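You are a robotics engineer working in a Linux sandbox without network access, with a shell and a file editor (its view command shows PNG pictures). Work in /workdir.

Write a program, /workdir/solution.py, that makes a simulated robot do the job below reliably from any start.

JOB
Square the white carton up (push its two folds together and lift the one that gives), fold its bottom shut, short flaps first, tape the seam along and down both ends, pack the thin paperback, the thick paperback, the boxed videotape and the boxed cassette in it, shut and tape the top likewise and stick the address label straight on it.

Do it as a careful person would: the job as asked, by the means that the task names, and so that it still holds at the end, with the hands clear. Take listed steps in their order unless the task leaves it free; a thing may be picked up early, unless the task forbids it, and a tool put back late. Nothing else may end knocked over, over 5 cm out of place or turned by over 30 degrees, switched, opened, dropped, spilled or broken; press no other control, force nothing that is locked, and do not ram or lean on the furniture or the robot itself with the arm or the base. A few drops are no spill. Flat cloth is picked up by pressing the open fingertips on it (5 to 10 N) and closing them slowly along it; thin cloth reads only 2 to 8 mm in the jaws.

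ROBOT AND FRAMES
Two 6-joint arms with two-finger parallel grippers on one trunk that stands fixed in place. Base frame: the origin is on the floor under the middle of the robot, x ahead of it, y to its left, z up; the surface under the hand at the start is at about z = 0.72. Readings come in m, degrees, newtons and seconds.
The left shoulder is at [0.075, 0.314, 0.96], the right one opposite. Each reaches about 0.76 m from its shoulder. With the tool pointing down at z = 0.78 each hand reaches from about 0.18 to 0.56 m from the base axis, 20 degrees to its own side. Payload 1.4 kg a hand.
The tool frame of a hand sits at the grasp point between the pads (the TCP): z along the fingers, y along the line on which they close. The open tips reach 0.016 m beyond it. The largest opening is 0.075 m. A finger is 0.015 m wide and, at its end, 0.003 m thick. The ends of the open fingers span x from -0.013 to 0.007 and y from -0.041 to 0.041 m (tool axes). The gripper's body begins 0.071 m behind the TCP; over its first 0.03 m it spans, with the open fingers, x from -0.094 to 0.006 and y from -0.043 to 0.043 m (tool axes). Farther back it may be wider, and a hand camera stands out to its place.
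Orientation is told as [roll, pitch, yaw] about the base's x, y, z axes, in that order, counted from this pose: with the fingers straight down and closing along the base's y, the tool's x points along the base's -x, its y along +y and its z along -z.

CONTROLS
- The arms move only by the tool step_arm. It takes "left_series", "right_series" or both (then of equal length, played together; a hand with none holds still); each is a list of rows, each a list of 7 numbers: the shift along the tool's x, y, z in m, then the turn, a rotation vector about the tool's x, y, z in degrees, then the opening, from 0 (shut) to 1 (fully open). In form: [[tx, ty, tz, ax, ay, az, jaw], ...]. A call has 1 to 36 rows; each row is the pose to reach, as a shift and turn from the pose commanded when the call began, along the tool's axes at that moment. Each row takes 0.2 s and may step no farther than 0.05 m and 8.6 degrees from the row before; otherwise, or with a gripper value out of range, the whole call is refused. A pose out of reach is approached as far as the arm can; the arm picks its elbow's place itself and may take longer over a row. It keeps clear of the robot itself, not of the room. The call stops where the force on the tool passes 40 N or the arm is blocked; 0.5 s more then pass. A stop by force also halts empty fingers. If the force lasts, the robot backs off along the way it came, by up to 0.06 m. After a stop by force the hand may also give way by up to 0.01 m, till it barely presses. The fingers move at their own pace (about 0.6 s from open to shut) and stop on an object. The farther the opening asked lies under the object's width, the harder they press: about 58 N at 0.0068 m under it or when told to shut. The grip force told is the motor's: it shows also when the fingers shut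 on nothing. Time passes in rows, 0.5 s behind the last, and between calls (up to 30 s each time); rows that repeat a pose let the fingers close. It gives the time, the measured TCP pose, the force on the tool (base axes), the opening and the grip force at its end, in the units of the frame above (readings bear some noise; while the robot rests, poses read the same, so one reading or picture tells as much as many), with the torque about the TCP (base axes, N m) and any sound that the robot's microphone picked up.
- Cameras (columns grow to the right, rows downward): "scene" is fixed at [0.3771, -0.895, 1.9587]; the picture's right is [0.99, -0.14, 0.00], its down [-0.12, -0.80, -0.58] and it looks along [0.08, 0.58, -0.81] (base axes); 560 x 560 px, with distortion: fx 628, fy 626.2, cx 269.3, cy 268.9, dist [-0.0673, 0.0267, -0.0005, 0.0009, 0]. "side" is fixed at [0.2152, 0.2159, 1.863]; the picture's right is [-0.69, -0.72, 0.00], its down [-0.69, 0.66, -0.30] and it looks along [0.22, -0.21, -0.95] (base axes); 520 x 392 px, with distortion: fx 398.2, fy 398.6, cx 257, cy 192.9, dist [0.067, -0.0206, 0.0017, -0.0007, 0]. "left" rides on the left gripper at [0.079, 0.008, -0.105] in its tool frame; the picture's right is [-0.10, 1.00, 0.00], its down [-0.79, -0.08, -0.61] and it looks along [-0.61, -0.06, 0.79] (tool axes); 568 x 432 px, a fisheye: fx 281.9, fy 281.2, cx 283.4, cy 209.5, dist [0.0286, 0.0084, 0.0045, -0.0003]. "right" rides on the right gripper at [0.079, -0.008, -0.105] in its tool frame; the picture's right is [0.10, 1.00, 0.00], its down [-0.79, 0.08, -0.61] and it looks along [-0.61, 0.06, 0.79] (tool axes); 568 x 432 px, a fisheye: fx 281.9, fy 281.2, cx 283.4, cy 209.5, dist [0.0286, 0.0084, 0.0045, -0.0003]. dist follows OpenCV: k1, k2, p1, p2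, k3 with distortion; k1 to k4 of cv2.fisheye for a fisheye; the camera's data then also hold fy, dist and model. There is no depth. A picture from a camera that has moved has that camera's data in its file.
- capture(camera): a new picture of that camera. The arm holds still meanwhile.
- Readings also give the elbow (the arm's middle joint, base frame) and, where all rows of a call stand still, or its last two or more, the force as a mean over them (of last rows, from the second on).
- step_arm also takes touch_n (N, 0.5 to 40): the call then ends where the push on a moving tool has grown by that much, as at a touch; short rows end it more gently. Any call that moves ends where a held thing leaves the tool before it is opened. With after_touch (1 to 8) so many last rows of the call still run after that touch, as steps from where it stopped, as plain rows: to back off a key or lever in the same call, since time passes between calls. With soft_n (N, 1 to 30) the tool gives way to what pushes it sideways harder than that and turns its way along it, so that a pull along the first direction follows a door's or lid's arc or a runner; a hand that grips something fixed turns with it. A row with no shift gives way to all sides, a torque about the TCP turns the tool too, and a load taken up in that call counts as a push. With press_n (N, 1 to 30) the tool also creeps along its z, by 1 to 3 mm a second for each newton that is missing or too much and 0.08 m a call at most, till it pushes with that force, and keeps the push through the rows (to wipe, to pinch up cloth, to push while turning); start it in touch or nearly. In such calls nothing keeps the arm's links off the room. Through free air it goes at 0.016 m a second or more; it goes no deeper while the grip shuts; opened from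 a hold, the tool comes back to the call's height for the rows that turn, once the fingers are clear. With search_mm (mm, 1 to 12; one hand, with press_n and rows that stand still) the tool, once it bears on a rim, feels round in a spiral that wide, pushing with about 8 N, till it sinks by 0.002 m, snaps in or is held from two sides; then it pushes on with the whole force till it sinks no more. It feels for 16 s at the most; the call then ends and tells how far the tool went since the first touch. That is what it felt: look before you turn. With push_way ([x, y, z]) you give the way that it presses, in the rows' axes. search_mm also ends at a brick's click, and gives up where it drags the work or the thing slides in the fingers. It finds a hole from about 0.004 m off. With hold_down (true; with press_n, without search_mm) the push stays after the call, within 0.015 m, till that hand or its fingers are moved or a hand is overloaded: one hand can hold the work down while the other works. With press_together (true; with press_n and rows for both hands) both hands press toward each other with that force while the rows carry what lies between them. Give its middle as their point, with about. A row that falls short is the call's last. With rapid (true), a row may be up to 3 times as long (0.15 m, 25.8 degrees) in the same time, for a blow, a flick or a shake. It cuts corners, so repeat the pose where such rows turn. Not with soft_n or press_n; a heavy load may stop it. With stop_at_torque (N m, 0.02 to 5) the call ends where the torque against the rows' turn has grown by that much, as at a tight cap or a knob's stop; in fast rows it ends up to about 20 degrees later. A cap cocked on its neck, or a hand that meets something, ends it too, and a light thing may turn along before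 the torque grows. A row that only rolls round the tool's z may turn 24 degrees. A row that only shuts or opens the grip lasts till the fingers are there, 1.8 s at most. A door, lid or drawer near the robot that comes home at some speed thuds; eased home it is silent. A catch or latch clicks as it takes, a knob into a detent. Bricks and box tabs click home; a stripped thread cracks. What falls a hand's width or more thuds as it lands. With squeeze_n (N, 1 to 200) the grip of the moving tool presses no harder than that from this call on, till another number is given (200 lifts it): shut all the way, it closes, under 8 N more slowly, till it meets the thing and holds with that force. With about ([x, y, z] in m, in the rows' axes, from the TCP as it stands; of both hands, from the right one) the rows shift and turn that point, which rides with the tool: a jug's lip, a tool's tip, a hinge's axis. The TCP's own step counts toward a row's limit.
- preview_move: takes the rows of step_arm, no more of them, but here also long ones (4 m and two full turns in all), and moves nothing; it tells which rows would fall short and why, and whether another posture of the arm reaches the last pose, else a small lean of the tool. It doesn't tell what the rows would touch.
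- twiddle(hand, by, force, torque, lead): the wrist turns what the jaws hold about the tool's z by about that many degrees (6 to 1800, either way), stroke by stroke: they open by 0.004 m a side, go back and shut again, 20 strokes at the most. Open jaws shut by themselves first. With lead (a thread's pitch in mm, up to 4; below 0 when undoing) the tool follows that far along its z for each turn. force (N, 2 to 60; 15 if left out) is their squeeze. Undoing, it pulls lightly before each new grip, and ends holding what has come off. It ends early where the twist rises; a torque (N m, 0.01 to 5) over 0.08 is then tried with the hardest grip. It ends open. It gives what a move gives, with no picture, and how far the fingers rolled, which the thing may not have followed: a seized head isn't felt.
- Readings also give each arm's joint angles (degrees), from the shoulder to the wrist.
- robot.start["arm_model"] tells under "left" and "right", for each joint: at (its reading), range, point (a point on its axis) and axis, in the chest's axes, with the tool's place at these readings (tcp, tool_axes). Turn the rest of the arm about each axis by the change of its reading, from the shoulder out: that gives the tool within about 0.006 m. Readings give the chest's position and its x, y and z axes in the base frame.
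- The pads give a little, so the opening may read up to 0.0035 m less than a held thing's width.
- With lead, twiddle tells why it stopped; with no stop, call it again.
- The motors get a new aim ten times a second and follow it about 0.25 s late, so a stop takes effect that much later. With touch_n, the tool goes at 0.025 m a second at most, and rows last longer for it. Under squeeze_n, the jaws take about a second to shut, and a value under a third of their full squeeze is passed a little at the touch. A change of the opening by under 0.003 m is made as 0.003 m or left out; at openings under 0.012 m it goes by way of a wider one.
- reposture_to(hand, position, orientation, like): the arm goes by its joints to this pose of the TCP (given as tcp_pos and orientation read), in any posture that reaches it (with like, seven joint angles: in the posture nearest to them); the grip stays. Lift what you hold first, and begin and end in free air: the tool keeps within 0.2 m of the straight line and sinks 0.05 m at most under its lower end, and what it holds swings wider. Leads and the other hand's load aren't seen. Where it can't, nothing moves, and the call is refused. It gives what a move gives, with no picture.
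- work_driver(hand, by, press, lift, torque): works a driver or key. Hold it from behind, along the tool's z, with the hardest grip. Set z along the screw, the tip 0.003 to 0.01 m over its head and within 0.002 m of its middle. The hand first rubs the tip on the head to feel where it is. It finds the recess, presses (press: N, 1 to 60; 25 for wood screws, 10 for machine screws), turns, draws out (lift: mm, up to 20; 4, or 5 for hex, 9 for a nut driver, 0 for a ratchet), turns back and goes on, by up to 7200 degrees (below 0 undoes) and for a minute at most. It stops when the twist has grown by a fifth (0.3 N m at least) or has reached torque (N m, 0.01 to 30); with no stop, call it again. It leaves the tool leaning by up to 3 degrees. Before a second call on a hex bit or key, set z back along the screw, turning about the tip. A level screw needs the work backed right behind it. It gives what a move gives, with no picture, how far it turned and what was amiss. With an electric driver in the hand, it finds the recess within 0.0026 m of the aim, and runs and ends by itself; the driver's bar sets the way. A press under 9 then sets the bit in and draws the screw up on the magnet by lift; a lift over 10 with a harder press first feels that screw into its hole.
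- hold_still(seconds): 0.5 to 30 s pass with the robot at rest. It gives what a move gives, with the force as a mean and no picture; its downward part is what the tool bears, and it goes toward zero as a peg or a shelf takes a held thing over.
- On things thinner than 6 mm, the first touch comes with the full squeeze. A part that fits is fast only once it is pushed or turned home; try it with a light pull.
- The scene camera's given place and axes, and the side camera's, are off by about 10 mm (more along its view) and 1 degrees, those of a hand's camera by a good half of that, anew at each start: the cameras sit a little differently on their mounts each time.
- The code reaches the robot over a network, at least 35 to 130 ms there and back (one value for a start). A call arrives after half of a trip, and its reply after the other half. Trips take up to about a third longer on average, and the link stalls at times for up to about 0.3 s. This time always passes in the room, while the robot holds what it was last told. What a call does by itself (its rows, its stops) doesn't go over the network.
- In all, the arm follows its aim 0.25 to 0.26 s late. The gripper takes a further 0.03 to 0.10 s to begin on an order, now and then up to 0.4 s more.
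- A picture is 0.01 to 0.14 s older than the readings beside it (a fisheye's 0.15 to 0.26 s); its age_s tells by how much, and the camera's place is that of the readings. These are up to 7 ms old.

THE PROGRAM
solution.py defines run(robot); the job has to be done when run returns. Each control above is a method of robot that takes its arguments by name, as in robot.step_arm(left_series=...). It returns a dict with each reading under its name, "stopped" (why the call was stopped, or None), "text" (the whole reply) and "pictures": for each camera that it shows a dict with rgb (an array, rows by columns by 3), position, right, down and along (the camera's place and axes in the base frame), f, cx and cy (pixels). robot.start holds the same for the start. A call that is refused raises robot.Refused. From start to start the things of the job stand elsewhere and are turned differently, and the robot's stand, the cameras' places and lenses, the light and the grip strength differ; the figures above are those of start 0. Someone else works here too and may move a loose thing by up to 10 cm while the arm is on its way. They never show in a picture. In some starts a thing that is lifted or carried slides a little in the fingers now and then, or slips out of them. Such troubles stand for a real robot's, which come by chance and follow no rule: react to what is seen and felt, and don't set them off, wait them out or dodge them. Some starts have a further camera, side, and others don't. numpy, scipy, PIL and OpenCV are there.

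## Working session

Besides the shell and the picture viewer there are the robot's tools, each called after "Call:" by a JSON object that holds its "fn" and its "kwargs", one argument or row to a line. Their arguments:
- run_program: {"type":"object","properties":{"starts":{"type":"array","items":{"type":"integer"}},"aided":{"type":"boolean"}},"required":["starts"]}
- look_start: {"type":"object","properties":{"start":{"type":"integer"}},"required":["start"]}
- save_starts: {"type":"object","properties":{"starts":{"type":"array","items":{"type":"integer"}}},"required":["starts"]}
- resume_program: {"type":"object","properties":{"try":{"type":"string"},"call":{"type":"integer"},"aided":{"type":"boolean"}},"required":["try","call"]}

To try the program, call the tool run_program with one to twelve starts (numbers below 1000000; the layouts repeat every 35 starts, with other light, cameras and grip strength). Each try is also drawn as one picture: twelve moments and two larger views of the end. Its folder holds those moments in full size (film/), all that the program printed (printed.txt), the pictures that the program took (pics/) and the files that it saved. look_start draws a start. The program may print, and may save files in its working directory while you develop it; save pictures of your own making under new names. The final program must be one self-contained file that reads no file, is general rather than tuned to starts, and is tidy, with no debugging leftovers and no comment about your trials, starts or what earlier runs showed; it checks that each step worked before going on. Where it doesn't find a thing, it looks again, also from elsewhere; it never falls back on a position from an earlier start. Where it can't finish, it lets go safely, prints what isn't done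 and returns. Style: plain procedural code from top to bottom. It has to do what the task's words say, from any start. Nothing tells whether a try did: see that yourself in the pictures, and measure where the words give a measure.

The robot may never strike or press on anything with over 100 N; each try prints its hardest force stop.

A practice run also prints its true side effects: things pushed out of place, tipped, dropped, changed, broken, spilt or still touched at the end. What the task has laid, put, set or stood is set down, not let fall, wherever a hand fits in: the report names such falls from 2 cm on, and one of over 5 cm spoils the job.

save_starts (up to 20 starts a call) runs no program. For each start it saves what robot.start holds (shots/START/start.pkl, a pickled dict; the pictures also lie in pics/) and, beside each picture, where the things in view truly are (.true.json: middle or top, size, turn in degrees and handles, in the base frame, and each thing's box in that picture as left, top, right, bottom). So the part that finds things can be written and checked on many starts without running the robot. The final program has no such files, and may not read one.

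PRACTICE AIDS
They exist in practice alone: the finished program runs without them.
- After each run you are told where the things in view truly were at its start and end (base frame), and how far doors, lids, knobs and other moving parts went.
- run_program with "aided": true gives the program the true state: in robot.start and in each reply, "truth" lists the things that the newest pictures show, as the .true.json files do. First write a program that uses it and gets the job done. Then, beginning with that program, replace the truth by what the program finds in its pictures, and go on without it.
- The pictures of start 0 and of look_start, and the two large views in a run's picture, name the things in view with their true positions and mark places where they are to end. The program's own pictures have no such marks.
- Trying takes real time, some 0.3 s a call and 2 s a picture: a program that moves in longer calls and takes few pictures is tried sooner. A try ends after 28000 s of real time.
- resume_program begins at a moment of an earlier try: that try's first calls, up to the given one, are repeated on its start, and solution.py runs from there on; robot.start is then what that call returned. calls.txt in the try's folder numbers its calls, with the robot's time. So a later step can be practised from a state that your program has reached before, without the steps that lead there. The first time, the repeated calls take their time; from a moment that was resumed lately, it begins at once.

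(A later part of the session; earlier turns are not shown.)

View /workdir/v/a.png

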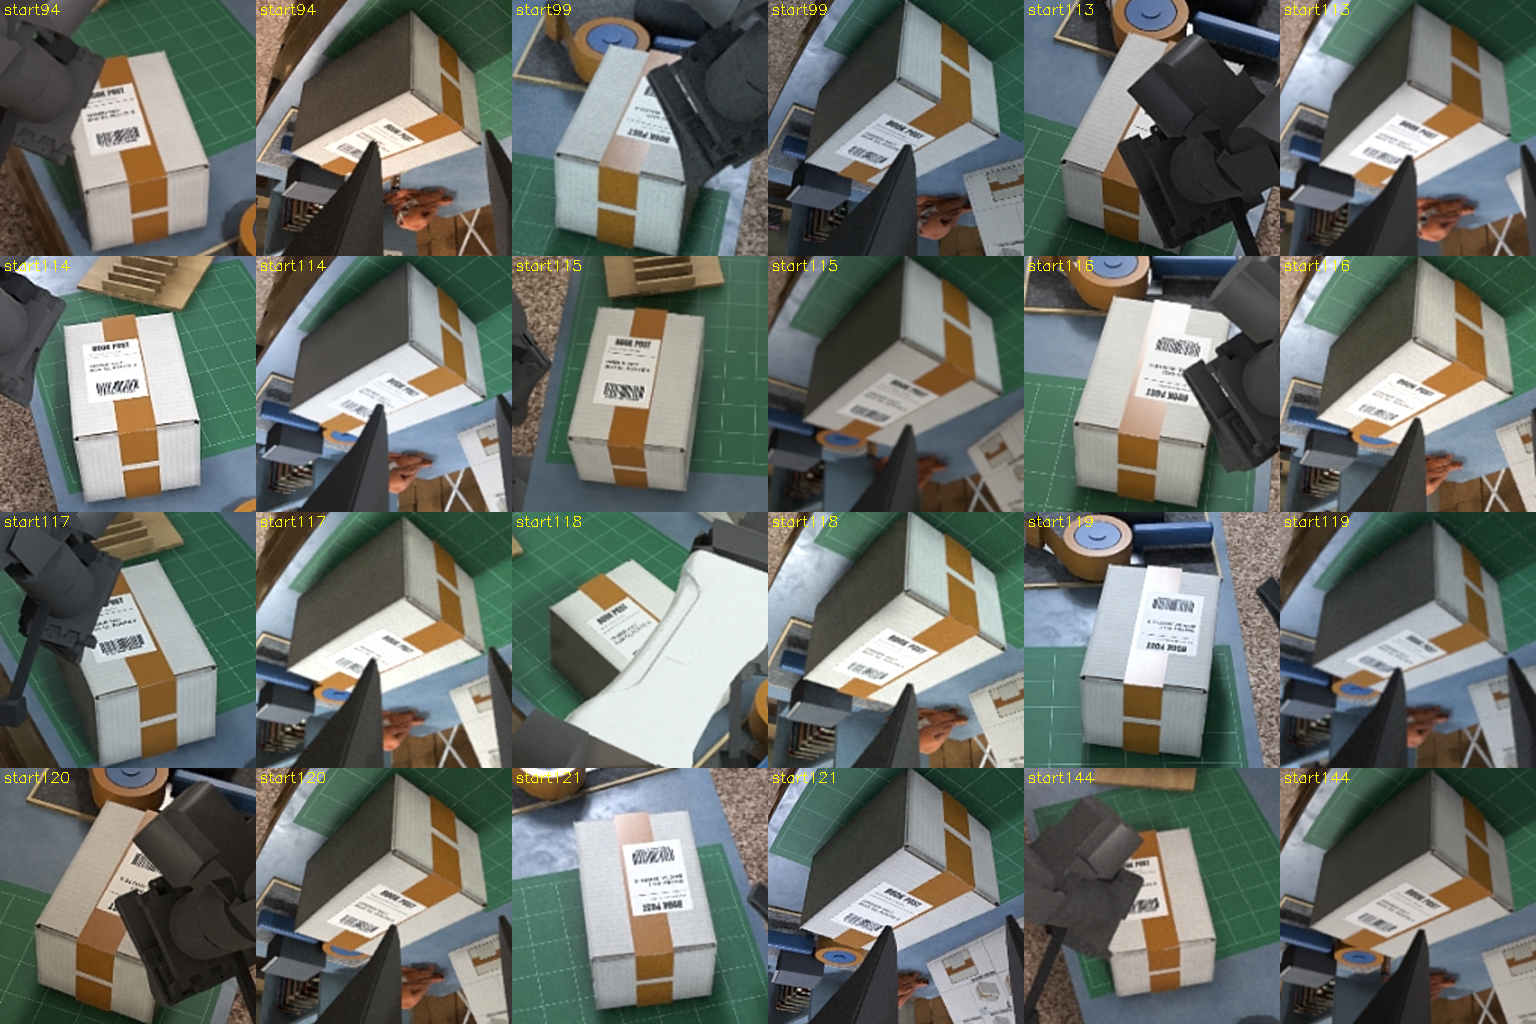

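```bash
cd /workdir && grep -n -B8 -A8 '!! call 213' runs/121_start121/log.txt | cut -c1-190; python3 final.py; cp solution.py tidy_122.py; cp -r src src_121
```

```text
77-   lean 76
78-   [78] t=311.9 n=199 at [450. -68. 856.] az 134.4 sh 90 fl [89.  0. 84. 43.] seen 0.75 | err [ 3.  3. -3.] -1.8 tilt 90 | b42 f76 l89 l90 r89
79-        l tip [85. 21. 15.] err [-3. -2.  2.] rerr [-2.  1.  1.] F [-1.  0.  4.] w 0.0025
80-#### mark fold the long bottom flaps call 201 t 330.5
81-   find gun [ 0.376 -0.392] 10.0 0.3
82-   room at gun 0.0167
83-   G taken n 210 handle [ 379. -390.  757.] 10.0 0 w 0.0217 grip [19.  0. -4.] true [16. -2. -4.] rot [ 0.  -0.   0.5] err [ 1. -1.  2.] q [-13.  43. 102.  36.  90. -23.]
84-   G carried 0.025 n 212 handle [ 292. -447.  757.] 41.0 0 w 0.0217 grip [19.  0. -4.] true [ 5. -1. 22.] rot [-0.  -0.9 -0.9] err [3. 2. 1.] q [-24.  24. 128.  29.  90. -63.]
85:   !! call 213 step_arm stopped in row 6 (right hand): the force on the tool passed its limit at 40 N (the readings are from after the stop); the commanded pose is now the me
86-#### mark parked call 214 t 347.2
87-   bring 0 0.0219
88-   carry [  0.443  -0.041 132.802  30.05   34.078   1.254  33.828  33.936  -3.221] 0.0162 0.0214
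89-   [squeezed] t=370.8 n=225 at [442. -82. 856.] az 132.5 sh 90 fl [89. 44. 85. 43.] seen 0.87 | err [ 1.  0. -3.] -1.8 tilt 90 | b41 f44 l86 l90 r86
90-        l tip [117.   2. -70.] err [ 27.  -3. -17.] rerr [-2. -8. -1.] F [13. -2. -1.] w 0.0
91-        r tip [-113.    2.  -74.] err [-22.  -1. -11.] rerr [-2.  6.  1.] F [-14.  -4.   1.] w 0.0
92-   [carried] t=384.7 n=233 at [444. -37. 857.] az 134.0 sh 89 fl [87. 42. 82. 44.] seen 0.82 | err [ 3. -1. -2.] -0.3 tilt 90 | b41 f44 l86 l90 r86
93-   bring 1 0.0213
unused: [] debug left: set()
2334 lines
```

```bash
cd /workdir && grep -h 'G carried' runs/12[01]_*/log.txt | cut -c1-125 | sed -E 's/ +/ /g' | head -40
```

```text
 G carried 0.025 n 205 handle [ 259. -387. 782.] 43.0 1 w 0.0218 grip [17. 0. -5.] true [21. -1. -4.] rot [ 0. 0.3 -0.1
 G carried 0.025 n 685 handle [ 365. -326. 784.] 2.0 1 w 0.0218 grip [19. 0. -3.] true [18. 2. -3.] rot [-0. 0. 0.3]
 G carried 0.025 n 312 handle [ 461. -237. 787.] -63.0 1 w 0.0218 grip [17. 0. -2.] true [17. -1. -4.] rot [ 0. -0.5 0.
 G carried 0.025 n 837 handle [ 313. -272. 782.] 0.0 1 w 0.0218 grip [17. 0. -4.] true [12. 2. -2.] rot [-0. 0.2 0.2]
 G carried 0.025 n 251 handle [ 446. -247. 786.] -64.0 1 w 0.0218 grip [18. 0. -3.] true [14. -1. -5.] rot [ 0. -0.3 0.
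 G carried 0.025 n 758 handle [ 309. -289. 782.] 1.0 1 w 0.0218 grip [17. 0. -5.] true [15. 3. -4.] rot [-0. -0.2 -0.2]
 G carried 0.025 n 223 handle [ 520. -252. 786.] -66.0 1 w 0.0219 grip [16. 0. -6.] true [14. 1. -6.] rot [ 0. -0.6 1.
 G carried 0.025 n 723 handle [ 358. -269. 779.] -2.0 1 w 0.0219 grip [18. 0. -5.] true [15. 3. -5.] rot [-0. 0.5 0.4
 G carried 0.025 n 238 handle [ 516. -224. 786.] -55.0 1 w 0.0218 grip [18. 0. -4.] true [15. -1. -5.] rot [ 0. -0.3 0.
 G carried 0.025 n 770 handle [ 376. -251. 782.] 2.0 6 w 0.0207 grip [19. 0. -7.] true [16. 1. -6.] rot [-0. -4.6 -0.8]
 G carried 0.025 n 231 handle [ 465. -261. 786.] -62.0 1 w 0.0218 grip [17. 0. -3.] true [16. 1. -5.] rot [ 0. -0.5 1.
 G carried 0.025 n 763 handle [ 331. -309. 781.] 2.0 1 w 0.0218 grip [18. 0. -5.] true [17. 1. -4.] rot [ 0. 0.1 -0.1]
 G carried 0.09 n 296 handle [ 512. -232. 850.] -66.0 1 w 0.0218 grip [18. 0. -5.] true [15. 0. -5.] rot [-0. 0.1 0.9
 G carried 0.025 n 830 handle [ 358. -270. 779.] -2.0 1 w 0.0218 grip [17. 0. -3.] true [10. 1. -1.] rot [ 0. 0.4 -0.6
 G carried 0.025 n 210 handle [ 320. -383. 781.] 48.0 1 w 0.0218 grip [19. 0. -3.] true [17. -1. -2.] rot [ 0. 0.1 -0.4
 G carried 0.025 n 715 handle [ 422. -323. 784.] 3.0 1 w 0.0218 grip [17. 0. -3.] true [18. -1. -3.] rot [ 0. -0.1 0.1]
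 G carried 0.025 n 412 handle [ 255. -403. 782.] 49.0 0 w 0.0219 grip [17. 0. -5.] true [17. 0. -4.] rot [ 0. -0.1 0.1
 G carried 0.025 n 889 handle [ 343. -347. 784.] 2.0 1 w 0.0219 grip [18. 0. -3.] true [19. 1. -4.] rot [ 0. -0.3 0.7]
 G carried 0.025 n 217 handle [ 280. -394. 781.] 41.0 1 w 0.0218 grip [17. 0. -6.] true [16. 1. -5.] rot [-0. -0.8 -0.4
 G carried 0.025 n 693 handle [ 387. -330. 783.] 8.0 1 w 0.0218 grip [17. 0. -5.] true [17. 2. -5.] rot [-0. 0.1 0.1]
 G carried 0.025 n 212 handle [ 300. -386. 781.] 42.0 1 w 0.0218 grip [19. 0. -4.] true [17. 1. -4.] rot [ 0. 0.1 -0.3
 G carried 0.025 n 705 handle [ 408. -329. 784.] 2.0 1 w 0.0218 grip [18. 0. -3.] true [18. 1. -3.] rot [ 0. -0.3 1.1]
 G carried 0.025 n 238 handle [ 511. -213. 787.] -53.0 0 w 0.0217 grip [19. 0. -5.] true [16. 1. -6.] rot [ 0. -0.3 0.
 G carried 0.025 n 802 handle [ 374. -251. 781.] 2.0 1 w 0.0217 grip [19. 0. -5.] true [18. 2. -4.] rot [ 0. 0.9 -0. ]
 G carried 0.025 n 214 handle [ 293. -396. 781.] 47.0 1 w 0.0218 grip [18. 0. -5.] true [12. -1. -4.] rot [ 0. -0.2 0.3
 G carried 0.025 n 812 handle [ 394. -335. 785.] 4.0 1 w 0.0218 grip [18. 0. -5.] true [17. 0. -7.] rot [-0. 0.1 0.9]
 G carried 0.025 n 267 handle [ 269. -349. 781.] 52.0 1 w 0.0218 grip [18. 0. -4.] true [15. 0. -4.] rot [-0. -0.2 -0.2
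 G carried 0.025 n 746 handle [ 361. -296. 784.] 0.0 0 w 0.0218 grip [17. 0. -3.] true [17. 1. -5.] rot [ 0. -0.5 0.9]
 G carried 0.025 n 212 handle [ 292. -447. 757.] 41.0 0 w 0.0217 grip [19. 0. -4.] true [ 5. -1. 22.] rot [-0. -0.9 -0.9
 G carried 0.025 n 705 handle [ 380. -393. 785.] 11.0 1 w 0.0217 grip [18. 0. -3.] true [20. -1. -4.] rot [ 0. -0.6 1.4
 G carried 0.025 n 213 handle [ 264. -401. 781.] 43.0 1 w 0.0218 grip [19. 0. -2.] true [14. 0. -2.] rot [-0. -0.3 -0.3
 G carried 0.025 n 724 handle [ 369. -349. 785.] -1.0 1 w 0.0218 grip [16. 0. -5.] true [17. 1. -6.] rot [-0. 0.3 0.4
 G carried 0.025 n 220 handle [ 330. -359. 782.] 52.0 1 w 0.0218 grip [21. 0. -4.] true [21. 2. -4.] rot [-0. -0.1 -1.1
 G carried 0.025 n 766 handle [ 433. -286. 784.] 3.0 1 w 0.0218 grip [17. 0. -5.] true [21. 1. -5.] rot [ 0. -0.5 0.8]
 G carried 0.025 n 231 handle [ 276. -357. 783.] 52.0 1 w 0.0217 grip [16. 0. -5.] true [16. -1. -5.] rot [-0. -0.4 -0. 
 G carried 0.025 n 755 handle [ 374. -290. 784.] 1.0 1 w 0.0217 grip [18. 0. -4.] true [17. 2. -4.] rot [ 0. -0.8 1. ]
```

Call:
{"fn": "run_program", "kwargs": {
  "starts": [122,123,124,125,126,127,128,129,130,131,132,133]
}}

```text
start 122: the program ran to its end; ended at 1179 s after 752 calls; force stops 0; side effects: none; picture: runs/122_start122/film.png
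truly, at the start (base frame, m): white carton middle [0.416, 0.14, 0.722], turned -89.0 degrees; thin paperback middle [0.492, 0.366, 0.782], turned 132.0 degrees; white carton inside top [0.359, 0.138, 0.798], turned -89.0 degrees; thick paperback middle [0.454, 0.408, 0.783], turned 132.0 degrees; boxed videotape middle [0.414, 0.452, 0.78], turned 132.0 degrees; boxed cassette middle [0.378, 0.491, 0.763], turned 132.0 degrees; address label middle [0.366, -0.434, 0.803], turned -88.0 degrees; blue tape gun middle [0.425, -0.29, 0.757], turned 4.0 degrees; taping board middle [0.429, -0.364, 0.724], turned -88.0 degrees; label feeder middle [0.392, -0.434, 0.765], turned -88.0 degrees; white carton right wall middle [0.42, -0.045, 0.724], turned to 2.0 degrees (shut 90.0, open 0.0); white carton right bottom flap middle [0.323, -0.047, 0.724], turned to -0.0 degrees (shut 90.0, open 0.0); white carton left bottom flap middle [0.318, 0.173, 0.728], turned to 0.0 degrees (shut 90.0, open 0.0); white carton right top flap middle [0.517, -0.043, 0.724], turned to -0.0 degrees (shut 90.0, open 0.0); order rack middle [0.435, 0.428, 0.735], turned 132.0 degrees; white carton back wall middle [0.419, -0.01, 0.731], turned to 178.0 degrees (shut 90.0, open 0.0)
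truly, at the end (base frame, m): white carton middle [0.496, -0.039, 0.785], turned -95.0 degrees; address label middle [0.396, -0.03, 0.85], turned -7.0 degrees; white carton right top flap middle [0.412, -0.105, 0.844], turned to 89.9 degrees (shut 90.0, open 0.0); white carton back top flap middle [0.381, -0.029, 0.848], turned to 90.2 degrees (shut 90.0, open 0.0); white carton right wall middle [0.409, -0.144, 0.785], turned to 89.8 degrees (shut 90.0, open 0.0); white carton left top flap middle [0.426, 0.041, 0.844], turned to 89.9 degrees (shut 90.0, open 0.0); white carton front top flap middle [0.458, -0.035, 0.848], turned to 90.1 degrees (shut 90.0, open 0.0); white carton left wall middle [0.429, 0.079, 0.785], turned to 89.8 degrees (shut 90.0, open 0.0); white carton back wall middle [0.342, -0.025, 0.785], turned to 90.2 degrees (shut 90.0, open 0.0); blue tape gun middle [0.43, -0.291, 0.757], turned 3.0 degrees; label feeder middle [0.392, -0.434, 0.765], turned -88.0 degrees; taping board middle [0.429, -0.364, 0.724], turned -88.0 degrees; order rack middle [0.435, 0.428, 0.735], turned 133.0 degrees
truly, parts that move: white carton right wall turns from 90 (shut) to 0 (open) degrees: 2 at the start, 2 to 135 on the way, 89.8 at the end; white carton right bottom flap turns from 90 (shut) to 0 (open) degrees: -0 at the start, -0.3 to 115.3 on the way, 89.7 at the end; white carton left bottom flap turns from 90 (shut) to 0 (open) degrees: 0 at the start, 0 to 104.4 on the way, 89.7 at the end; white carton right top flap turns from 90 (shut) to 0 (open) degrees: -0 at the start, -6.5 to 94.1 on the way, 89.9 at the end; white carton back wall turns from 90 (shut) to 0 (open) degrees: 178 at the start, 45 to 178 on the way, 90.2 at the end; white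 carton front bottom flap turns from 90 (shut) to 0 (open) degrees: 0 at the start, -4 to 90.3 on the way, 90.1 at the end; white carton back bottom flap turns from 90 (shut) to 0 (open) degrees: 0 at the start, -32.1 to 90.3 on the way, 89.9 at the end; white carton left wall turns from 90 (shut) to 0 (open) degrees: 2 at the start, 2 to 135 on the way, 89.8 at the end
The carton is packed, taped and labelled.

start 123: the program ran to its end; ended at 1188 s after 767 calls; force stops 0; side effects: none; picture: runs/122_start123/film.png
truly, at the start (base frame, m): white carton middle [0.482, 0.01, 0.722], turned -106.0 degrees; thin paperback middle [0.669, 0.27, 0.782], turned -173.0 degrees; white carton inside top [0.428, 0.026, 0.798], turned -106.0 degrees; thick paperback middle [0.613, 0.263, 0.783], turned -173.0 degrees; boxed videotape middle [0.554, 0.256, 0.78], turned -173.0 degrees; boxed cassette middle [0.501, 0.25, 0.763], turned -173.0 degrees; address label middle [0.459, -0.506, 0.803], turned -89.0 degrees; white carton back bottom flap middle [0.343, -0.105, 0.731], turned to 0.0 degrees (shut 90.0, open 0.0); white carton right bottom flap middle [0.337, -0.14, 0.724], turned to -0.0 degrees (shut 90.0, open 0.0); white carton front bottom flap middle [0.385, 0.039, 0.722], turned to 0.0 degrees (shut 90.0, open 0.0); white carton back wall middle [0.44, -0.134, 0.731], turned to 178.0 degrees (shut 90.0, open 0.0); white carton left bottom flap middle [0.399, 0.071, 0.728], turned to 0.0 degrees (shut 90.0, open 0.0); white carton right wall middle [0.43, -0.168, 0.724], turned to 2.0 degrees (shut 90.0, open 0.0); white carton left wall middle [0.492, 0.044, 0.728], turned to 2.0 degrees (shut 90.0, open 0.0); white carton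 back top flap middle [0.537, -0.162, 0.731], turned to 0.0 degrees (shut 90.0, open 0.0); white carton right top flap middle [0.524, -0.195, 0.724], turned to -0.0 degrees (shut 90.0, open 0.0)
truly, at the end (base frame, m): white carton middle [0.514, -0.028, 0.785], turned -97.0 degrees; address label middle [0.419, -0.013, 0.85], turned -6.0 degrees; white carton right top flap middle [0.429, -0.092, 0.844], turned to 89.8 degrees (shut 90.0, open 0.0); white carton left top flap middle [0.446, 0.054, 0.844], turned to 89.8 degrees (shut 90.0, open 0.0); white carton right wall middle [0.424, -0.13, 0.785], turned to 89.9 degrees (shut 90.0, open 0.0); white carton back top flap middle [0.399, -0.014, 0.848], turned to 90.1 degrees (shut 90.0, open 0.0); white carton left wall middle [0.451, 0.092, 0.785], turned to 89.9 degrees (shut 90.0, open 0.0); white carton front top flap middle [0.476, -0.023, 0.848], turned to 90.1 degrees (shut 90.0, open 0.0); white carton back wall middle [0.361, -0.01, 0.785], turned to 90.1 degrees (shut 90.0, open 0.0); blue tape gun middle [0.518, -0.364, 0.757], turned 2.0 degrees; order rack middle [0.58, 0.258, 0.735], turned -172.0 degrees; taping board middle [0.523, -0.437, 0.724], turned -89.0 degrees; label feeder middle [0.485, -0.506, 0.765], turned -89.0 degrees
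truly, parts that move: white carton back bottom flap turns from 90 (shut) to 0 (open) degrees: 0 at the start, -16.4 to 90.3 on the way, 90 at the end; white carton right bottom flap turns from 90 (shut) to 0 (open) degrees: -0 at the start, -0 to 117.8 on the way, 89.7 at the end; white carton front bottom flap turns from 90 (shut) to 0 (open) degrees: 0 at the start, -2.2 to 90.3 on the way, 90 at the end; white carton back wall turns from 90 (shut) to 0 (open) degrees: 178 at the start, 45 to 178 on the way, 90.1 at the end; white carton left bottom flap turns from 90 (shut) to 0 (open) degrees: 0 at the start, -1.9 to 107.4 on the way, 89.7 at the end; white carton right wall turns from 90 (shut) to 0 (open) degrees: 2 at the start, 2 to 135.1 on the way, 89.9 at the end; white carton left wall turns from 90 (shut) to 0 (open) degrees: 2 at the start, 2 to 135.1 on the way, 89.9 at the end; white carton back top flap turns from 90 (shut) to 0 (open) degrees: 0 at the start, -1.6 to 90.3 on the way, 90.1 at the end
The carton is packed, taped and labelled.

start 124: the program ran to its end; ended at 1203 s after 766 calls; force stops 0; side effects: none; picture: runs/122_start124/film.png
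truly, at the start (base frame, m): white carton middle [0.444, -0.055, 0.722], turned -90.0 degrees; thin paperback middle [0.361, 0.287, 0.782], turned 1.0 degrees; white carton inside top [0.387, -0.055, 0.798], turned -90.0 degrees; thick paperback middle [0.417, 0.287, 0.783], turned 1.0 degrees; boxed videotape middle [0.477, 0.288, 0.78], turned 1.0 degrees; boxed cassette middle [0.53, 0.289, 0.763], turned 1.0 degrees; address label middle [0.395, -0.548, 0.803], turned -90.0 degrees; label feeder middle [0.421, -0.548, 0.765], turned -90.0 degrees; blue tape gun middle [0.458, -0.406, 0.757], turned 2.0 degrees; taping board middle [0.46, -0.48, 0.724], turned -90.0 degrees; white carton right bottom flap middle [0.347, -0.24, 0.724], turned to -0.0 degrees (shut 90.0, open 0.0); white carton back bottom flap middle [0.343, -0.205, 0.731], turned to 0.0 degrees (shut 90.0, open 0.0); white carton right wall middle [0.444, -0.24, 0.724], turned to 2.0 degrees (shut 90.0, open 0.0); order rack middle [0.445, 0.288, 0.735], turned 1.0 degrees; white carton back wall middle [0.444, -0.205, 0.731], turned to 178.0 degrees (shut 90.0, open 0.0); white carton back top flap middle [0.546, -0.205, 0.731], turned to 0.0 degrees (shut 90.0, open 0.0)
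truly, at the end (base frame, m): white carton middle [0.494, -0.02, 0.785], turned -93.0 degrees; address label middle [0.398, -0.017, 0.85], turned -4.0 degrees; white carton right top flap middle [0.414, -0.09, 0.844], turned to 89.8 degrees (shut 90.0, open 0.0); white carton left top flap middle [0.421, 0.057, 0.844], turned to 89.8 degrees (shut 90.0, open 0.0); white carton back top flap middle [0.379, -0.015, 0.848], turned to 90.1 degrees (shut 90.0, open 0.0); white carton right wall middle [0.412, -0.128, 0.785], turned to 89.8 degrees (shut 90.0, open 0.0); white carton left wall middle [0.423, 0.095, 0.785], turned to 89.8 degrees (shut 90.0, open 0.0); white carton front top flap middle [0.456, -0.018, 0.848], turned to 90.1 degrees (shut 90.0, open 0.0); white carton back wall middle [0.341, -0.013, 0.785], turned to 90.2 degrees (shut 90.0, open 0.0); order rack middle [0.445, 0.288, 0.735], turned 1.0 degrees; blue tape gun middle [0.453, -0.418, 0.757], turned 1.0 degrees; taping board middle [0.46, -0.48, 0.724], turned -90.0 degrees; label feeder middle [0.421, -0.548, 0.765], turned -90.0 degrees
truly, parts that move: white carton right bottom flap turns from 90 (shut) to 0 (open) degrees: -0 at the start, -0 to 123.8 on the way, 89.7 at the end; white carton back bottom flap turns from 90 (shut) to 0 (open) degrees: 0 at the start, -13.5 to 90.3 on the way, 90 at the end; white carton right wall turns from 90 (shut) to 0 (open) degrees: 2 at the start, 2 to 135.1 on the way, 89.8 at the end; white carton back wall turns from 90 (shut) to 0 (open) degrees: 178 at the start, 45 to 178 on the way, 90.2 at the end; white carton back top flap turns from 90 (shut) to 0 (open) degrees: 0 at the start, -1.4 to 90.3 on the way, 90.1 at the end; white carton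 front bottom flap turns from 90 (shut) to 0 (open) degrees: 0 at the start, -1.5 to 90.3 on the way, 90.1 at the end; white carton left bottom flap turns from 90 (shut) to 0 (open) degrees: 0 at the start, -1.2 to 106.2 on the way, 89.7 at the end; white carton left wall turns from 90 (shut) to 0 (open) degrees: 2 at the start, 2 to 135.1 on the way, 89.8 at the end
The carton is packed, taped and labelled.

start 125: the program ran to its end; ended at 1119 s after 740 calls; force stops 0; side effects: none; picture: runs/122_start125/film.png
truly, at the start (base frame, m): white carton middle [0.475, 0.025, 0.722], turned -98.0 degrees; thin paperback middle [0.543, 0.394, 0.782], turned -131.0 degrees; white carton inside top [0.419, 0.033, 0.798], turned -98.0 degrees; thick paperback middle [0.506, 0.352, 0.783], turned -131.0 degrees; boxed videotape middle [0.467, 0.307, 0.78], turned -131.0 degrees; boxed cassette middle [0.432, 0.267, 0.763], turned -131.0 degrees; address label middle [0.409, -0.456, 0.803], turned -90.0 degrees; white carton back bottom flap middle [0.354, -0.11, 0.731], turned to 0.0 degrees (shut 90.0, open 0.0); white carton right bottom flap middle [0.353, -0.145, 0.724], turned to -0.0 degrees (shut 90.0, open 0.0); white carton front bottom flap middle [0.375, 0.039, 0.722], turned to 0.0 degrees (shut 90.0, open 0.0); white carton left bottom flap middle [0.384, 0.073, 0.728], turned to 0.0 degrees (shut 90.0, open 0.0); white carton back wall middle [0.454, -0.124, 0.731], turned to 178.0 degrees (shut 90.0, open 0.0); white carton left wall middle [0.48, 0.059, 0.728], turned to 2.0 degrees (shut 90.0, open 0.0); white carton back top flap middle [0.554, -0.138, 0.731], turned to 0.0 degrees (shut 90.0, open 0.0); order rack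 middle [0.488, 0.331, 0.735], turned -131.0 degrees; blue tape gun middle [0.472, -0.313, 0.757], turned 2.0 degrees
truly, at the end (base frame, m): white carton middle [0.492, -0.022, 0.785], turned -95.0 degrees; address label middle [0.398, -0.018, 0.85], turned -6.0 degrees; white carton right top flap middle [0.409, -0.089, 0.844], turned to 89.8 degrees (shut 90.0, open 0.0); white carton left top flap middle [0.422, 0.057, 0.844], turned to 89.8 degrees (shut 90.0, open 0.0); white carton right wall middle [0.406, -0.127, 0.785], turned to 89.8 degrees (shut 90.0, open 0.0); white carton back top flap middle [0.377, -0.013, 0.848], turned to 90.2 degrees (shut 90.0, open 0.0); white carton left wall middle [0.425, 0.096, 0.785], turned to 89.8 degrees (shut 90.0, open 0.0); white carton front top flap middle [0.454, -0.019, 0.848], turned to 90.1 degrees (shut 90.0, open 0.0); white carton back wall middle [0.339, -0.01, 0.785], turned to 90.2 degrees (shut 90.0, open 0.0); blue tape gun middle [0.465, -0.313, 0.757], turned 1.0 degrees; order rack middle [0.488, 0.331, 0.735], turned -131.0 degrees; label feeder middle [0.435, -0.455, 0.765], turned -90.0 degrees; taping board middle [0.474, -0.387, 0.724], turned -90.0 degrees
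truly, parts that move: white carton back bottom flap turns from 90 (shut) to 0 (open) degrees: 0 at the start, -22.7 to 90.3 on the way, 90 at the end; white carton right bottom flap turns from 90 (shut) to 0 (open) degrees: -0 at the start, -0.6 to 120.2 on the way, 89.7 at the end; white carton front bottom flap turns from 90 (shut) to 0 (open) degrees: 0 at the start, -1.5 to 90.3 on the way, 90.1 at the end; white carton left bottom flap turns from 90 (shut) to 0 (open) degrees: 0 at the start, 0 to 105.7 on the way, 89.7 at the end; white carton back wall turns from 90 (shut) to 0 (open) degrees: 178 at the start, 45 to 178 on the way, 90.2 at the end; white carton left wall turns from 90 (shut) to 0 (open) degrees: 2 at the start, 2 to 135 on the way, 89.8 at the end; white carton back top flap turns from 90 (shut) to 0 (open) degrees: 0 at the start, -1.9 to 90.3 on the way, 90.2 at the end; white carton right wall turns from 90 (shut) to 0 (open) degrees: 2 at the start, 2 to 135 on the way, 89.8 at the end
The carton is packed, taped and labelled.

start 126: the program ran to its end; ended at 1107 s after 733 calls; force stops 0; side effects: none; picture: runs/122_start126/film.png
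truly, at the start (base frame, m): white carton middle [0.485, 0.121, 0.722], turned -118.0 degrees; thin paperback middle [0.35, 0.413, 0.782], turned 18.0 degrees; white carton inside top [0.434, 0.148, 0.798], turned -118.0 degrees; thick paperback middle [0.404, 0.43, 0.783], turned 18.0 degrees; boxed videotape middle [0.46, 0.448, 0.78], turned 18.0 degrees; boxed cassette middle [0.511, 0.464, 0.763], turned 18.0 degrees; address label middle [0.426, -0.406, 0.803], turned -85.0 degrees; white carton back bottom flap middle [0.325, 0.036, 0.731], turned to 0.0 degrees (shut 90.0, open 0.0); white carton right bottom flap middle [0.312, 0.003, 0.724], turned to -0.0 degrees (shut 90.0, open 0.0); white carton back wall middle [0.415, -0.011, 0.731], turned to 178.0 degrees (shut 90.0, open 0.0); white carton front bottom flap middle [0.395, 0.169, 0.722], turned to 0.0 degrees (shut 90.0, open 0.0); white carton back top flap middle [0.504, -0.059, 0.731], turned to 0.0 degrees (shut 90.0, open 0.0); white carton left bottom flap middle [0.415, 0.198, 0.728], turned to 0.0 degrees (shut 90.0, open 0.0); white carton left wall middle [0.501, 0.152, 0.728], turned to 2.0 degrees (shut 90.0, open 0.0); order rack middle [0.43, 0.439, 0.735], turned 18.0 degrees; blue tape gun middle [0.477, -0.259, 0.757], turned 7.0 degrees
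truly, at the end (base frame, m): white carton middle [0.493, -0.028, 0.785], turned -91.0 degrees; white carton inside top [0.416, -0.027, 0.728], turned -91.0 degrees; address label middle [0.396, -0.009, 0.85], turned -3.0 degrees; white carton right top flap middle [0.414, -0.101, 0.844], turned to 89.9 degrees (shut 90.0, open 0.0); white carton back top flap middle [0.377, -0.026, 0.848], turned to 90.2 degrees (shut 90.0, open 0.0); white carton left top flap middle [0.417, 0.047, 0.844], turned to 89.9 degrees (shut 90.0, open 0.0); white carton right wall middle [0.413, -0.139, 0.785], turned to 89.8 degrees (shut 90.0, open 0.0); white carton left wall middle [0.418, 0.085, 0.785], turned to 89.8 degrees (shut 90.0, open 0.0); white carton front top flap middle [0.454, -0.028, 0.848], turned to 90.1 degrees (shut 90.0, open 0.0); white carton back wall middle [0.339, -0.026, 0.785], turned to 90.2 degrees (shut 90.0, open 0.0); blue tape gun middle [0.476, -0.261, 0.757], turned 6.0 degrees; label feeder middle [0.452, -0.403, 0.765], turned -85.0 degrees; taping board middle [0.485, -0.332, 0.724], turned -85.0 degrees; order rack middle [0.43, 0.439, 0.735], turned 18.0 degrees
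truly, parts that move: white carton back bottom flap turns from 90 (shut) to 0 (open) degrees: 0 at the start, -11.1 to 90.3 on the way, 90 at the end; white carton right bottom flap turns from 90 (shut) to 0 (open) degrees: -0 at the start, -0 to 112.9 on the way, 89.7 at the end; white carton back wall turns from 90 (shut) to 0 (open) degrees: 178 at the start, 45 to 178 on the way, 90.2 at the end; white carton front bottom flap turns from 90 (shut) to 0 (open) degrees: 0 at the start, -2.1 to 90.3 on the way, 90.1 at the end; white carton back top flap turns from 90 (shut) to 0 (open) degrees: 0 at the start, -1.7 to 90.3 on the way, 90.2 at the end; white carton left bottom flap turns from 90 (shut) to 0 (open) degrees: 0 at the start, -2.5 to 107.7 on the way, 89.7 at the end; white carton left wall turns from 90 (shut) to 0 (open) degrees: 2 at the start, 2 to 135 on the way, 89.8 at the end; white carton right top flap turns from 90 (shut) to 0 (open) degrees: -0 at the start, -5.4 to 94.1 on the way, 89.9 at the end
The carton is packed, taped and labelled.

start 127: the program ran to its end; ended at 1122 s after 732 calls; force stops 0; side effects: none; picture: runs/122_start127/film.png
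truly, at the start (base frame, m): thin paperback middle [0.527, 0.223, 0.782], turned 98.0 degrees; white carton inside top [0.451, 0.062, 0.798], turned -88.0 degrees; thick paperback middle [0.52, 0.278, 0.783], turned 98.0 degrees; boxed videotape middle [0.512, 0.337, 0.78], turned 98.0 degrees; boxed cassette middle [0.505, 0.39, 0.763], turned 98.0 degrees; address label middle [0.405, -0.451, 0.803], turned -88.0 degrees; white carton back bottom flap middle [0.412, -0.09, 0.731], turned to 0.0 degrees (shut 90.0, open 0.0); white carton front bottom flap middle [0.407, 0.06, 0.722], turned to 0.0 degrees (shut 90.0, open 0.0); white carton left bottom flap middle [0.409, 0.095, 0.728], turned to 0.0 degrees (shut 90.0, open 0.0); white carton back wall middle [0.513, -0.086, 0.731], turned to 178.0 degrees (shut 90.0, open 0.0); blue tape gun middle [0.465, -0.307, 0.757], turned 4.0 degrees; white carton left wall middle [0.507, 0.099, 0.728], turned to 2.0 degrees (shut 90.0, open 0.0); order rack middle [0.516, 0.306, 0.735], turned 98.0 degrees; white carton back top flap middle [0.614, -0.083, 0.731], turned to 0.0 degrees (shut 90.0, open 0.0)
truly, at the end (base frame, m): white carton middle [0.493, -0.072, 0.785], turned -94.0 degrees; address label middle [0.403, -0.063, 0.85], turned -4.0 degrees; white carton right top flap middle [0.412, -0.141, 0.844], turned to 89.8 degrees (shut 90.0, open 0.0); white carton back top flap middle [0.378, -0.065, 0.848], turned to 90.1 degrees (shut 90.0, open 0.0); white carton right wall middle [0.409, -0.179, 0.785], turned to 89.7 degrees (shut 90.0, open 0.0); white carton front top flap middle [0.455, -0.07, 0.848], turned to 90.1 degrees (shut 90.0, open 0.0); white carton back wall middle [0.34, -0.063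, 0.785], turned to 90.3 degrees (shut 90.0, open 0.0); white carton left top flap middle [0.422, 0.006, 0.844], turned to 89.8 degrees (shut 90.0, open 0.0); white carton left wall middle [0.424, 0.044, 0.785], turned to 89.7 degrees (shut 90.0, open 0.0); blue tape gun middle [0.461, -0.312, 0.757], turned 2.0 degrees; order rack middle [0.516, 0.306, 0.735], turned 98.0 degrees; label feeder middle [0.431, -0.45, 0.765], turned -88.0 degrees; taping board middle [0.468, -0.381, 0.724], turned -88.0 degrees
truly, parts that move: white carton back bottom flap turns from 90 (shut) to 0 (open) degrees: 0 at the start, -23.7 to 90.3 on the way, 90 at the end; white carton front bottom flap turns from 90 (shut) to 0 (open) degrees: 0 at the start, -1.4 to 90.3 on the way, 90.1 at the end; white carton left bottom flap turns from 90 (shut) to 0 (open) degrees: 0 at the start, 0 to 106.7 on the way, 89.7 at the end; white carton back wall turns from 90 (shut) to 0 (open) degrees: 178 at the start, 45 to 178 on the way, 90.3 at the end; white carton left wall turns from 90 (shut) to 0 (open) degrees: 2 at the start, 2 to 135.1 on the way, 89.7 at the end; white carton back top flap turns from 90 (shut) to 0 (open) degrees: 0 at the start, -2.2 to 90.3 on the way, 90.1 at the end; white carton right bottom flap turns from 90 (shut) to 0 (open) degrees: -0 at the start, -0 to 117.7 on the way, 89.7 at the end; white carton right wall turns from 90 (shut) to 0 (open) degrees: 2 at the start, 2 to 135.1 on the way, 89.7 at the end
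The carton is packed, taped and labelled.

start 128: the program ran to its end; ended at 469 s after 315 calls; force stops 0; side effects: none; picture: runs/122_start128/film.png
truly, at the start (base frame, m): white carton middle [0.486, -0.02, 0.722], turned -65.0 degrees; thin paperback middle [0.586, 0.195, 0.782], turned 116.0 degrees; white carton inside top [0.434, -0.044, 0.798], turned -65.0 degrees; thick paperback middle [0.561, 0.245, 0.783], turned 116.0 degrees; boxed videotape middle [0.535, 0.298, 0.78], turned 116.0 degrees; boxed cassette middle [0.511, 0.345, 0.763], turned 116.0 degrees; address label middle [0.388, -0.53, 0.803], turned -91.0 degrees; white carton left bottom flap middle [0.383, -0.029, 0.728], turned to 0.0 degrees (shut 90.0, open 0.0); white carton front bottom flap middle [0.394, -0.062, 0.722], turned to 0.0 degrees (shut 90.0, open 0.0); white carton back bottom flap middle [0.457, -0.198, 0.731], turned to 0.0 degrees (shut 90.0, open 0.0); white carton left wall middle [0.471, 0.012, 0.728], turned to 2.0 degrees (shut 90.0, open 0.0); white carton back wall middle [0.549, -0.155, 0.731], turned to 178.0 degrees (shut 90.0, open 0.0); white carton right wall middle [0.564, -0.187, 0.724], turned to 2.0 degrees (shut 90.0, open 0.0); white carton left top flap middle [0.559, 0.053, 0.728], turned to 0.0 degrees (shut 90.0, open 0.0); white carton front top flap middle [0.578, 0.023, 0.722], turned to 0.0 degrees (shut 90.0, open 0.0); order rack middle [0.549, 0.27, 0.735], turned 116.0 degrees
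truly, at the end (base frame, m): white carton middle [0.402, -0.081, 0.859], turned -48.0 degrees; thin paperback middle [0.586, 0.195, 0.782], turned 116.0 degrees; white carton inside top [0.46, -0.03, 0.916], turned -48.0 degrees; thick paperback middle [0.561, 0.245, 0.783], turned 116.0 degrees; boxed videotape middle [0.535, 0.298, 0.78], turned 116.0 degrees; boxed cassette middle [0.511, 0.345, 0.763], turned 116.0 degrees; address label middle [0.388, -0.53, 0.803], turned -91.0 degrees; white carton front bottom flap middle [0.425, -0.061, 0.945], turned to 52.5 degrees (shut 90.0, open 0.0); white carton left bottom flap middle [0.411, 0.025, 0.92], turned to 87.2 degrees (shut 90.0, open 0.0); white carton left wall middle [0.386, 0.054, 0.859], turned to 89.8 degrees (shut 90.0, open 0.0); white carton right bottom flap middle [0.509, -0.085, 0.92], turned to 87.2 degrees (shut 90.0, open 0.0); white carton back bottom flap middle [0.495, 0.001, 0.945], turned to 52.8 degrees (shut 90.0, open 0.0); white carton right wall middle [0.534, -0.114, 0.859], turned to 89.8 degrees (shut 90.0, open 0.0); white carton front top flap middle [0.403, -0.08, 0.758], turned to 1.2 degrees (shut 90.0, open 0.0); white carton left top flap middle [0.386, 0.054, 0.762], turned to -0.0 degrees (shut 90.0, open 0.0); blue tape gun middle [0.396, -0.335, 0.758], turned 55.0 degrees
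truly, parts that move: white carton left bottom flap turns from 90 (shut) to 0 (open) degrees: 0 at the start, 0 to 108.8 on the way, 87.2 at the end; white carton front bottom flap turns from 90 (shut) to 0 (open) degrees: 0 at the start, 0 to 90.3 on the way, 52.5 at the end; white carton back bottom flap turns from 90 (shut) to 0 (open) degrees: 0 at the start, -21 to 90.3 on the way, 52.8 at the end; white carton left wall turns from 90 (shut) to 0 (open) degrees: 2 at the start, 2 to 135.1 on the way, 89.8 at the end; white carton back wall turns from 90 (shut) to 0 (open) degrees: 178 at the start, 45 to 178 on the way, 90.2 at the end; white carton right wall turns from 90 (shut) to 0 (open) degrees: 2 at the start, 2 to 135.1 on the way, 89.8 at the end; white carton left top flap turns from 90 (shut) to 0 (open) degrees: 0 at the start, 0 to 0 on the way, -0 at the end; white carton front top flap turns from 90 (shut) to 0 (open) degrees: 0 at the start, 0 to 2.2 on the way, 1.2 at the end
Stopped: the tape gun is not gripped. Not done: tape the bottom, lay the carton down, stand the carton on its bottom, pack the thin paperback, pack the thick paperback, pack the boxed videotape, pack the boxed cassette, crease the near top flap, fold the short top flaps, fold the long top flaps, tape the top, put the tape gun back, stick the label on.
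While letting go: the tape gun is not gripped.

start 129: the program ran to its end; ended at 1124 s after 717 calls; force stops 0; side effects: none; picture: runs/122_start129/film.png
truly, at the start (base frame, m): white carton middle [0.515, 0.162, 0.722], turned -71.0 degrees; thin paperback middle [0.615, 0.389, 0.782], turned 113.0 degrees; white carton inside top [0.46, 0.143, 0.798], turned -71.0 degrees; thick paperback middle [0.593, 0.44, 0.783], turned 113.0 degrees; boxed videotape middle [0.57, 0.495, 0.78], turned 113.0 degrees; boxed cassette middle [0.549, 0.543, 0.763], turned 113.0 degrees; address label middle [0.455, -0.408, 0.803], turned -88.0 degrees; white carton back bottom flap middle [0.466, -0.013, 0.731], turned to 0.0 degrees (shut 90.0, open 0.0); white carton front bottom flap middle [0.418, 0.129, 0.722], turned to 0.0 degrees (shut 90.0, open 0.0); white carton left bottom flap middle [0.411, 0.164, 0.728], turned to 0.0 degrees (shut 90.0, open 0.0); white carton back wall middle [0.562, 0.019, 0.731], turned to 178.0 degrees (shut 90.0, open 0.0); white carton left wall middle [0.503, 0.195, 0.728], turned to 2.0 degrees (shut 90.0, open 0.0); blue tape gun middle [0.514, -0.264, 0.757], turned 4.0 degrees
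truly, at the end (base frame, m): white carton middle [0.521, -0.038, 0.785], turned -96.0 degrees; address label middle [0.43, -0.028, 0.85], turned -5.0 degrees; white carton right top flap middle [0.437, -0.104, 0.844], turned to 89.9 degrees (shut 90.0, open 0.0); white carton back top flap middle [0.406, -0.027, 0.848], turned to 90.2 degrees (shut 90.0, open 0.0); white carton right wall middle [0.434, -0.142, 0.785], turned to 89.8 degrees (shut 90.0, open 0.0); white carton left top flap middle [0.452, 0.043, 0.844], turned to 89.9 degrees (shut 90.0, open 0.0); white carton left wall middle [0.455, 0.081, 0.785], turned to 89.8 degrees (shut 90.0, open 0.0); white carton back wall middle [0.368, -0.023, 0.785], turned to 90.2 degrees (shut 90.0, open 0.0); white carton front top flap middle [0.483, -0.034, 0.848], turned to 90.1 degrees (shut 90.0, open 0.0); blue tape gun middle [0.514, -0.267, 0.757], turned 3.0 degrees; label feeder middle [0.481, -0.407, 0.765], turned -88.0 degrees; taping board middle [0.518, -0.338, 0.724], turned -88.0 degrees
truly, parts that move: white carton back bottom flap turns from 90 (shut) to 0 (open) degrees: 0 at the start, -16.6 to 90.3 on the way, 89.9 at the end; white carton front bottom flap turns from 90 (shut) to 0 (open) degrees: 0 at the start, -5.5 to 90.3 on the way, 90.1 at the end; white carton left bottom flap turns from 90 (shut) to 0 (open) degrees: 0 at the start, -2.1 to 104.9 on the way, 89.7 at the end; white carton back wall turns from 90 (shut) to 0 (open) degrees: 178 at the start, 45 to 178 on the way, 90.2 at the end; white carton left wall turns from 90 (shut) to 0 (open) degrees: 2 at the start, 2 to 135 on the way, 89.8 at the end; white carton right bottom flap turns from 90 (shut) to 0 (open) degrees: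 -0 at the start, -1.7 to 117.7 on the way, 89.7 at the end; white carton left top flap turns from 90 (shut) to 0 (open) degrees: 0 at the start, 0 to 94.1 on the way, 89.9 at the end; white carton front top flap turns from 90 (shut) to 0 (open) degrees: 0 at the start, -16.6 to 90.3 on the way, 90.1 at the end
The carton is packed, taped and labelled.

start 130: the program ran to its end; ended at 1116 s after 743 calls; force stops 0; side effects: none; picture: runs/122_start130/film.png
truly, at the start (base frame, m): white carton middle [0.39, -0.027, 0.722], turned -93.0 degrees; thin paperback middle [0.417, 0.339, 0.782], turned -60.0 degrees; white carton inside top [0.333, -0.025, 0.798], turned -93.0 degrees; thick paperback middle [0.445, 0.29, 0.783], turned -60.0 degrees; boxed videotape middle [0.475, 0.239, 0.78], turned -60.0 degrees; boxed cassette middle [0.501, 0.193, 0.763], turned -60.0 degrees; address label middle [0.354, -0.523, 0.803], turned -84.0 degrees; white carton back bottom flap middle [0.281, -0.172, 0.731], turned to 0.0 degrees (shut 90.0, open 0.0); white carton front bottom flap middle [0.289, -0.022, 0.722], turned to 0.0 degrees (shut 90.0, open 0.0); white carton left bottom flap middle [0.294, 0.012, 0.728], turned to 0.0 degrees (shut 90.0, open 0.0); white carton back wall middle [0.383, -0.177, 0.731], turned to 178.0 degrees (shut 90.0, open 0.0); white carton left wall middle [0.392, 0.008, 0.728], turned to 2.0 degrees (shut 90.0, open 0.0); white carton back top flap middle [0.484, -0.182, 0.731], turned to 0.0 degrees (shut 90.0, open 0.0); white carton front top flap middle [0.491, -0.032, 0.722], turned to 0.0 degrees (shut 90.0, open 0.0); white carton left top flap middle [0.489, 0.003, 0.728], turned to 0.0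 degrees (shut 90.0, open 0.0); order rack middle [0.459, 0.266, 0.735], turned -60.0 degrees
truly, at the end (base frame, m): white carton middle [0.496, -0.026, 0.785], turned -97.0 degrees; address label middle [0.396, -0.019, 0.85], turned -7.0 degrees; white carton right top flap middle [0.411, -0.09, 0.844], turned to 89.9 degrees (shut 90.0, open 0.0); white carton left top flap middle [0.428, 0.056, 0.844], turned to 89.9 degrees (shut 90.0, open 0.0); white carton right wall middle [0.407, -0.128, 0.785], turned to 89.9 degrees (shut 90.0, open 0.0); white carton back top flap middle [0.381, -0.012, 0.848], turned to 90.2 degrees (shut 90.0, open 0.0); white carton left wall middle [0.433, 0.094, 0.785], turned to 89.9 degrees (shut 90.0, open 0.0); white carton front top flap middle [0.458, -0.021, 0.848], turned to 90.1 degrees (shut 90.0, open 0.0); white carton back wall middle [0.344, -0.008, 0.785], turned to 90.1 degrees (shut 90.0, open 0.0); order rack middle [0.459, 0.266, 0.735], turned -60.0 degrees; blue tape gun middle [0.407, -0.376, 0.757], turned 6.0 degrees; taping board middle [0.412, -0.45, 0.724], turned -84.0 degrees; label feeder middle [0.38, -0.521, 0.765], turned -84.0 degrees
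truly, parts that move: white carton back bottom flap turns from 90 (shut) to 0 (open) degrees: 0 at the start, -11.1 to 90.3 on the way, 89.9 at the end; white carton front bottom flap turns from 90 (shut) to 0 (open) degrees: 0 at the start, -1.5 to 90.3 on the way, 90 at the end; white carton left bottom flap turns from 90 (shut) to 0 (open) degrees: 0 at the start, 0 to 109.2 on the way, 89.7 at the end; white carton back wall turns from 90 (shut) to 0 (open) degrees: 178 at the start, 45 to 178 on the way, 90.1 at the end; white carton left wall turns from 90 (shut) to 0 (open) degrees: 2 at the start, 2 to 135 on the way, 89.9 at the end; white carton back top flap turns from 90 (shut) to 0 (open) degrees: 0 at the start, -1.3 to 90.3 on the way, 90.2 at the end; white carton front top flap turns from 90 (shut) to 0 (open) degrees: 0 at the start, -9 to 90.3 on the way, 90.1 at the end; white carton left top flap turns from 90 (shut) to 0 (open) degrees: 0 at the start, 0 to 94.1 on the way, 89.9 at the end
The carton is packed, taped and labelled.

start 131: the program ran to its end; ended at 1249 s after 810 calls; force stops 0; side effects: none; picture: runs/122_start131/film.png
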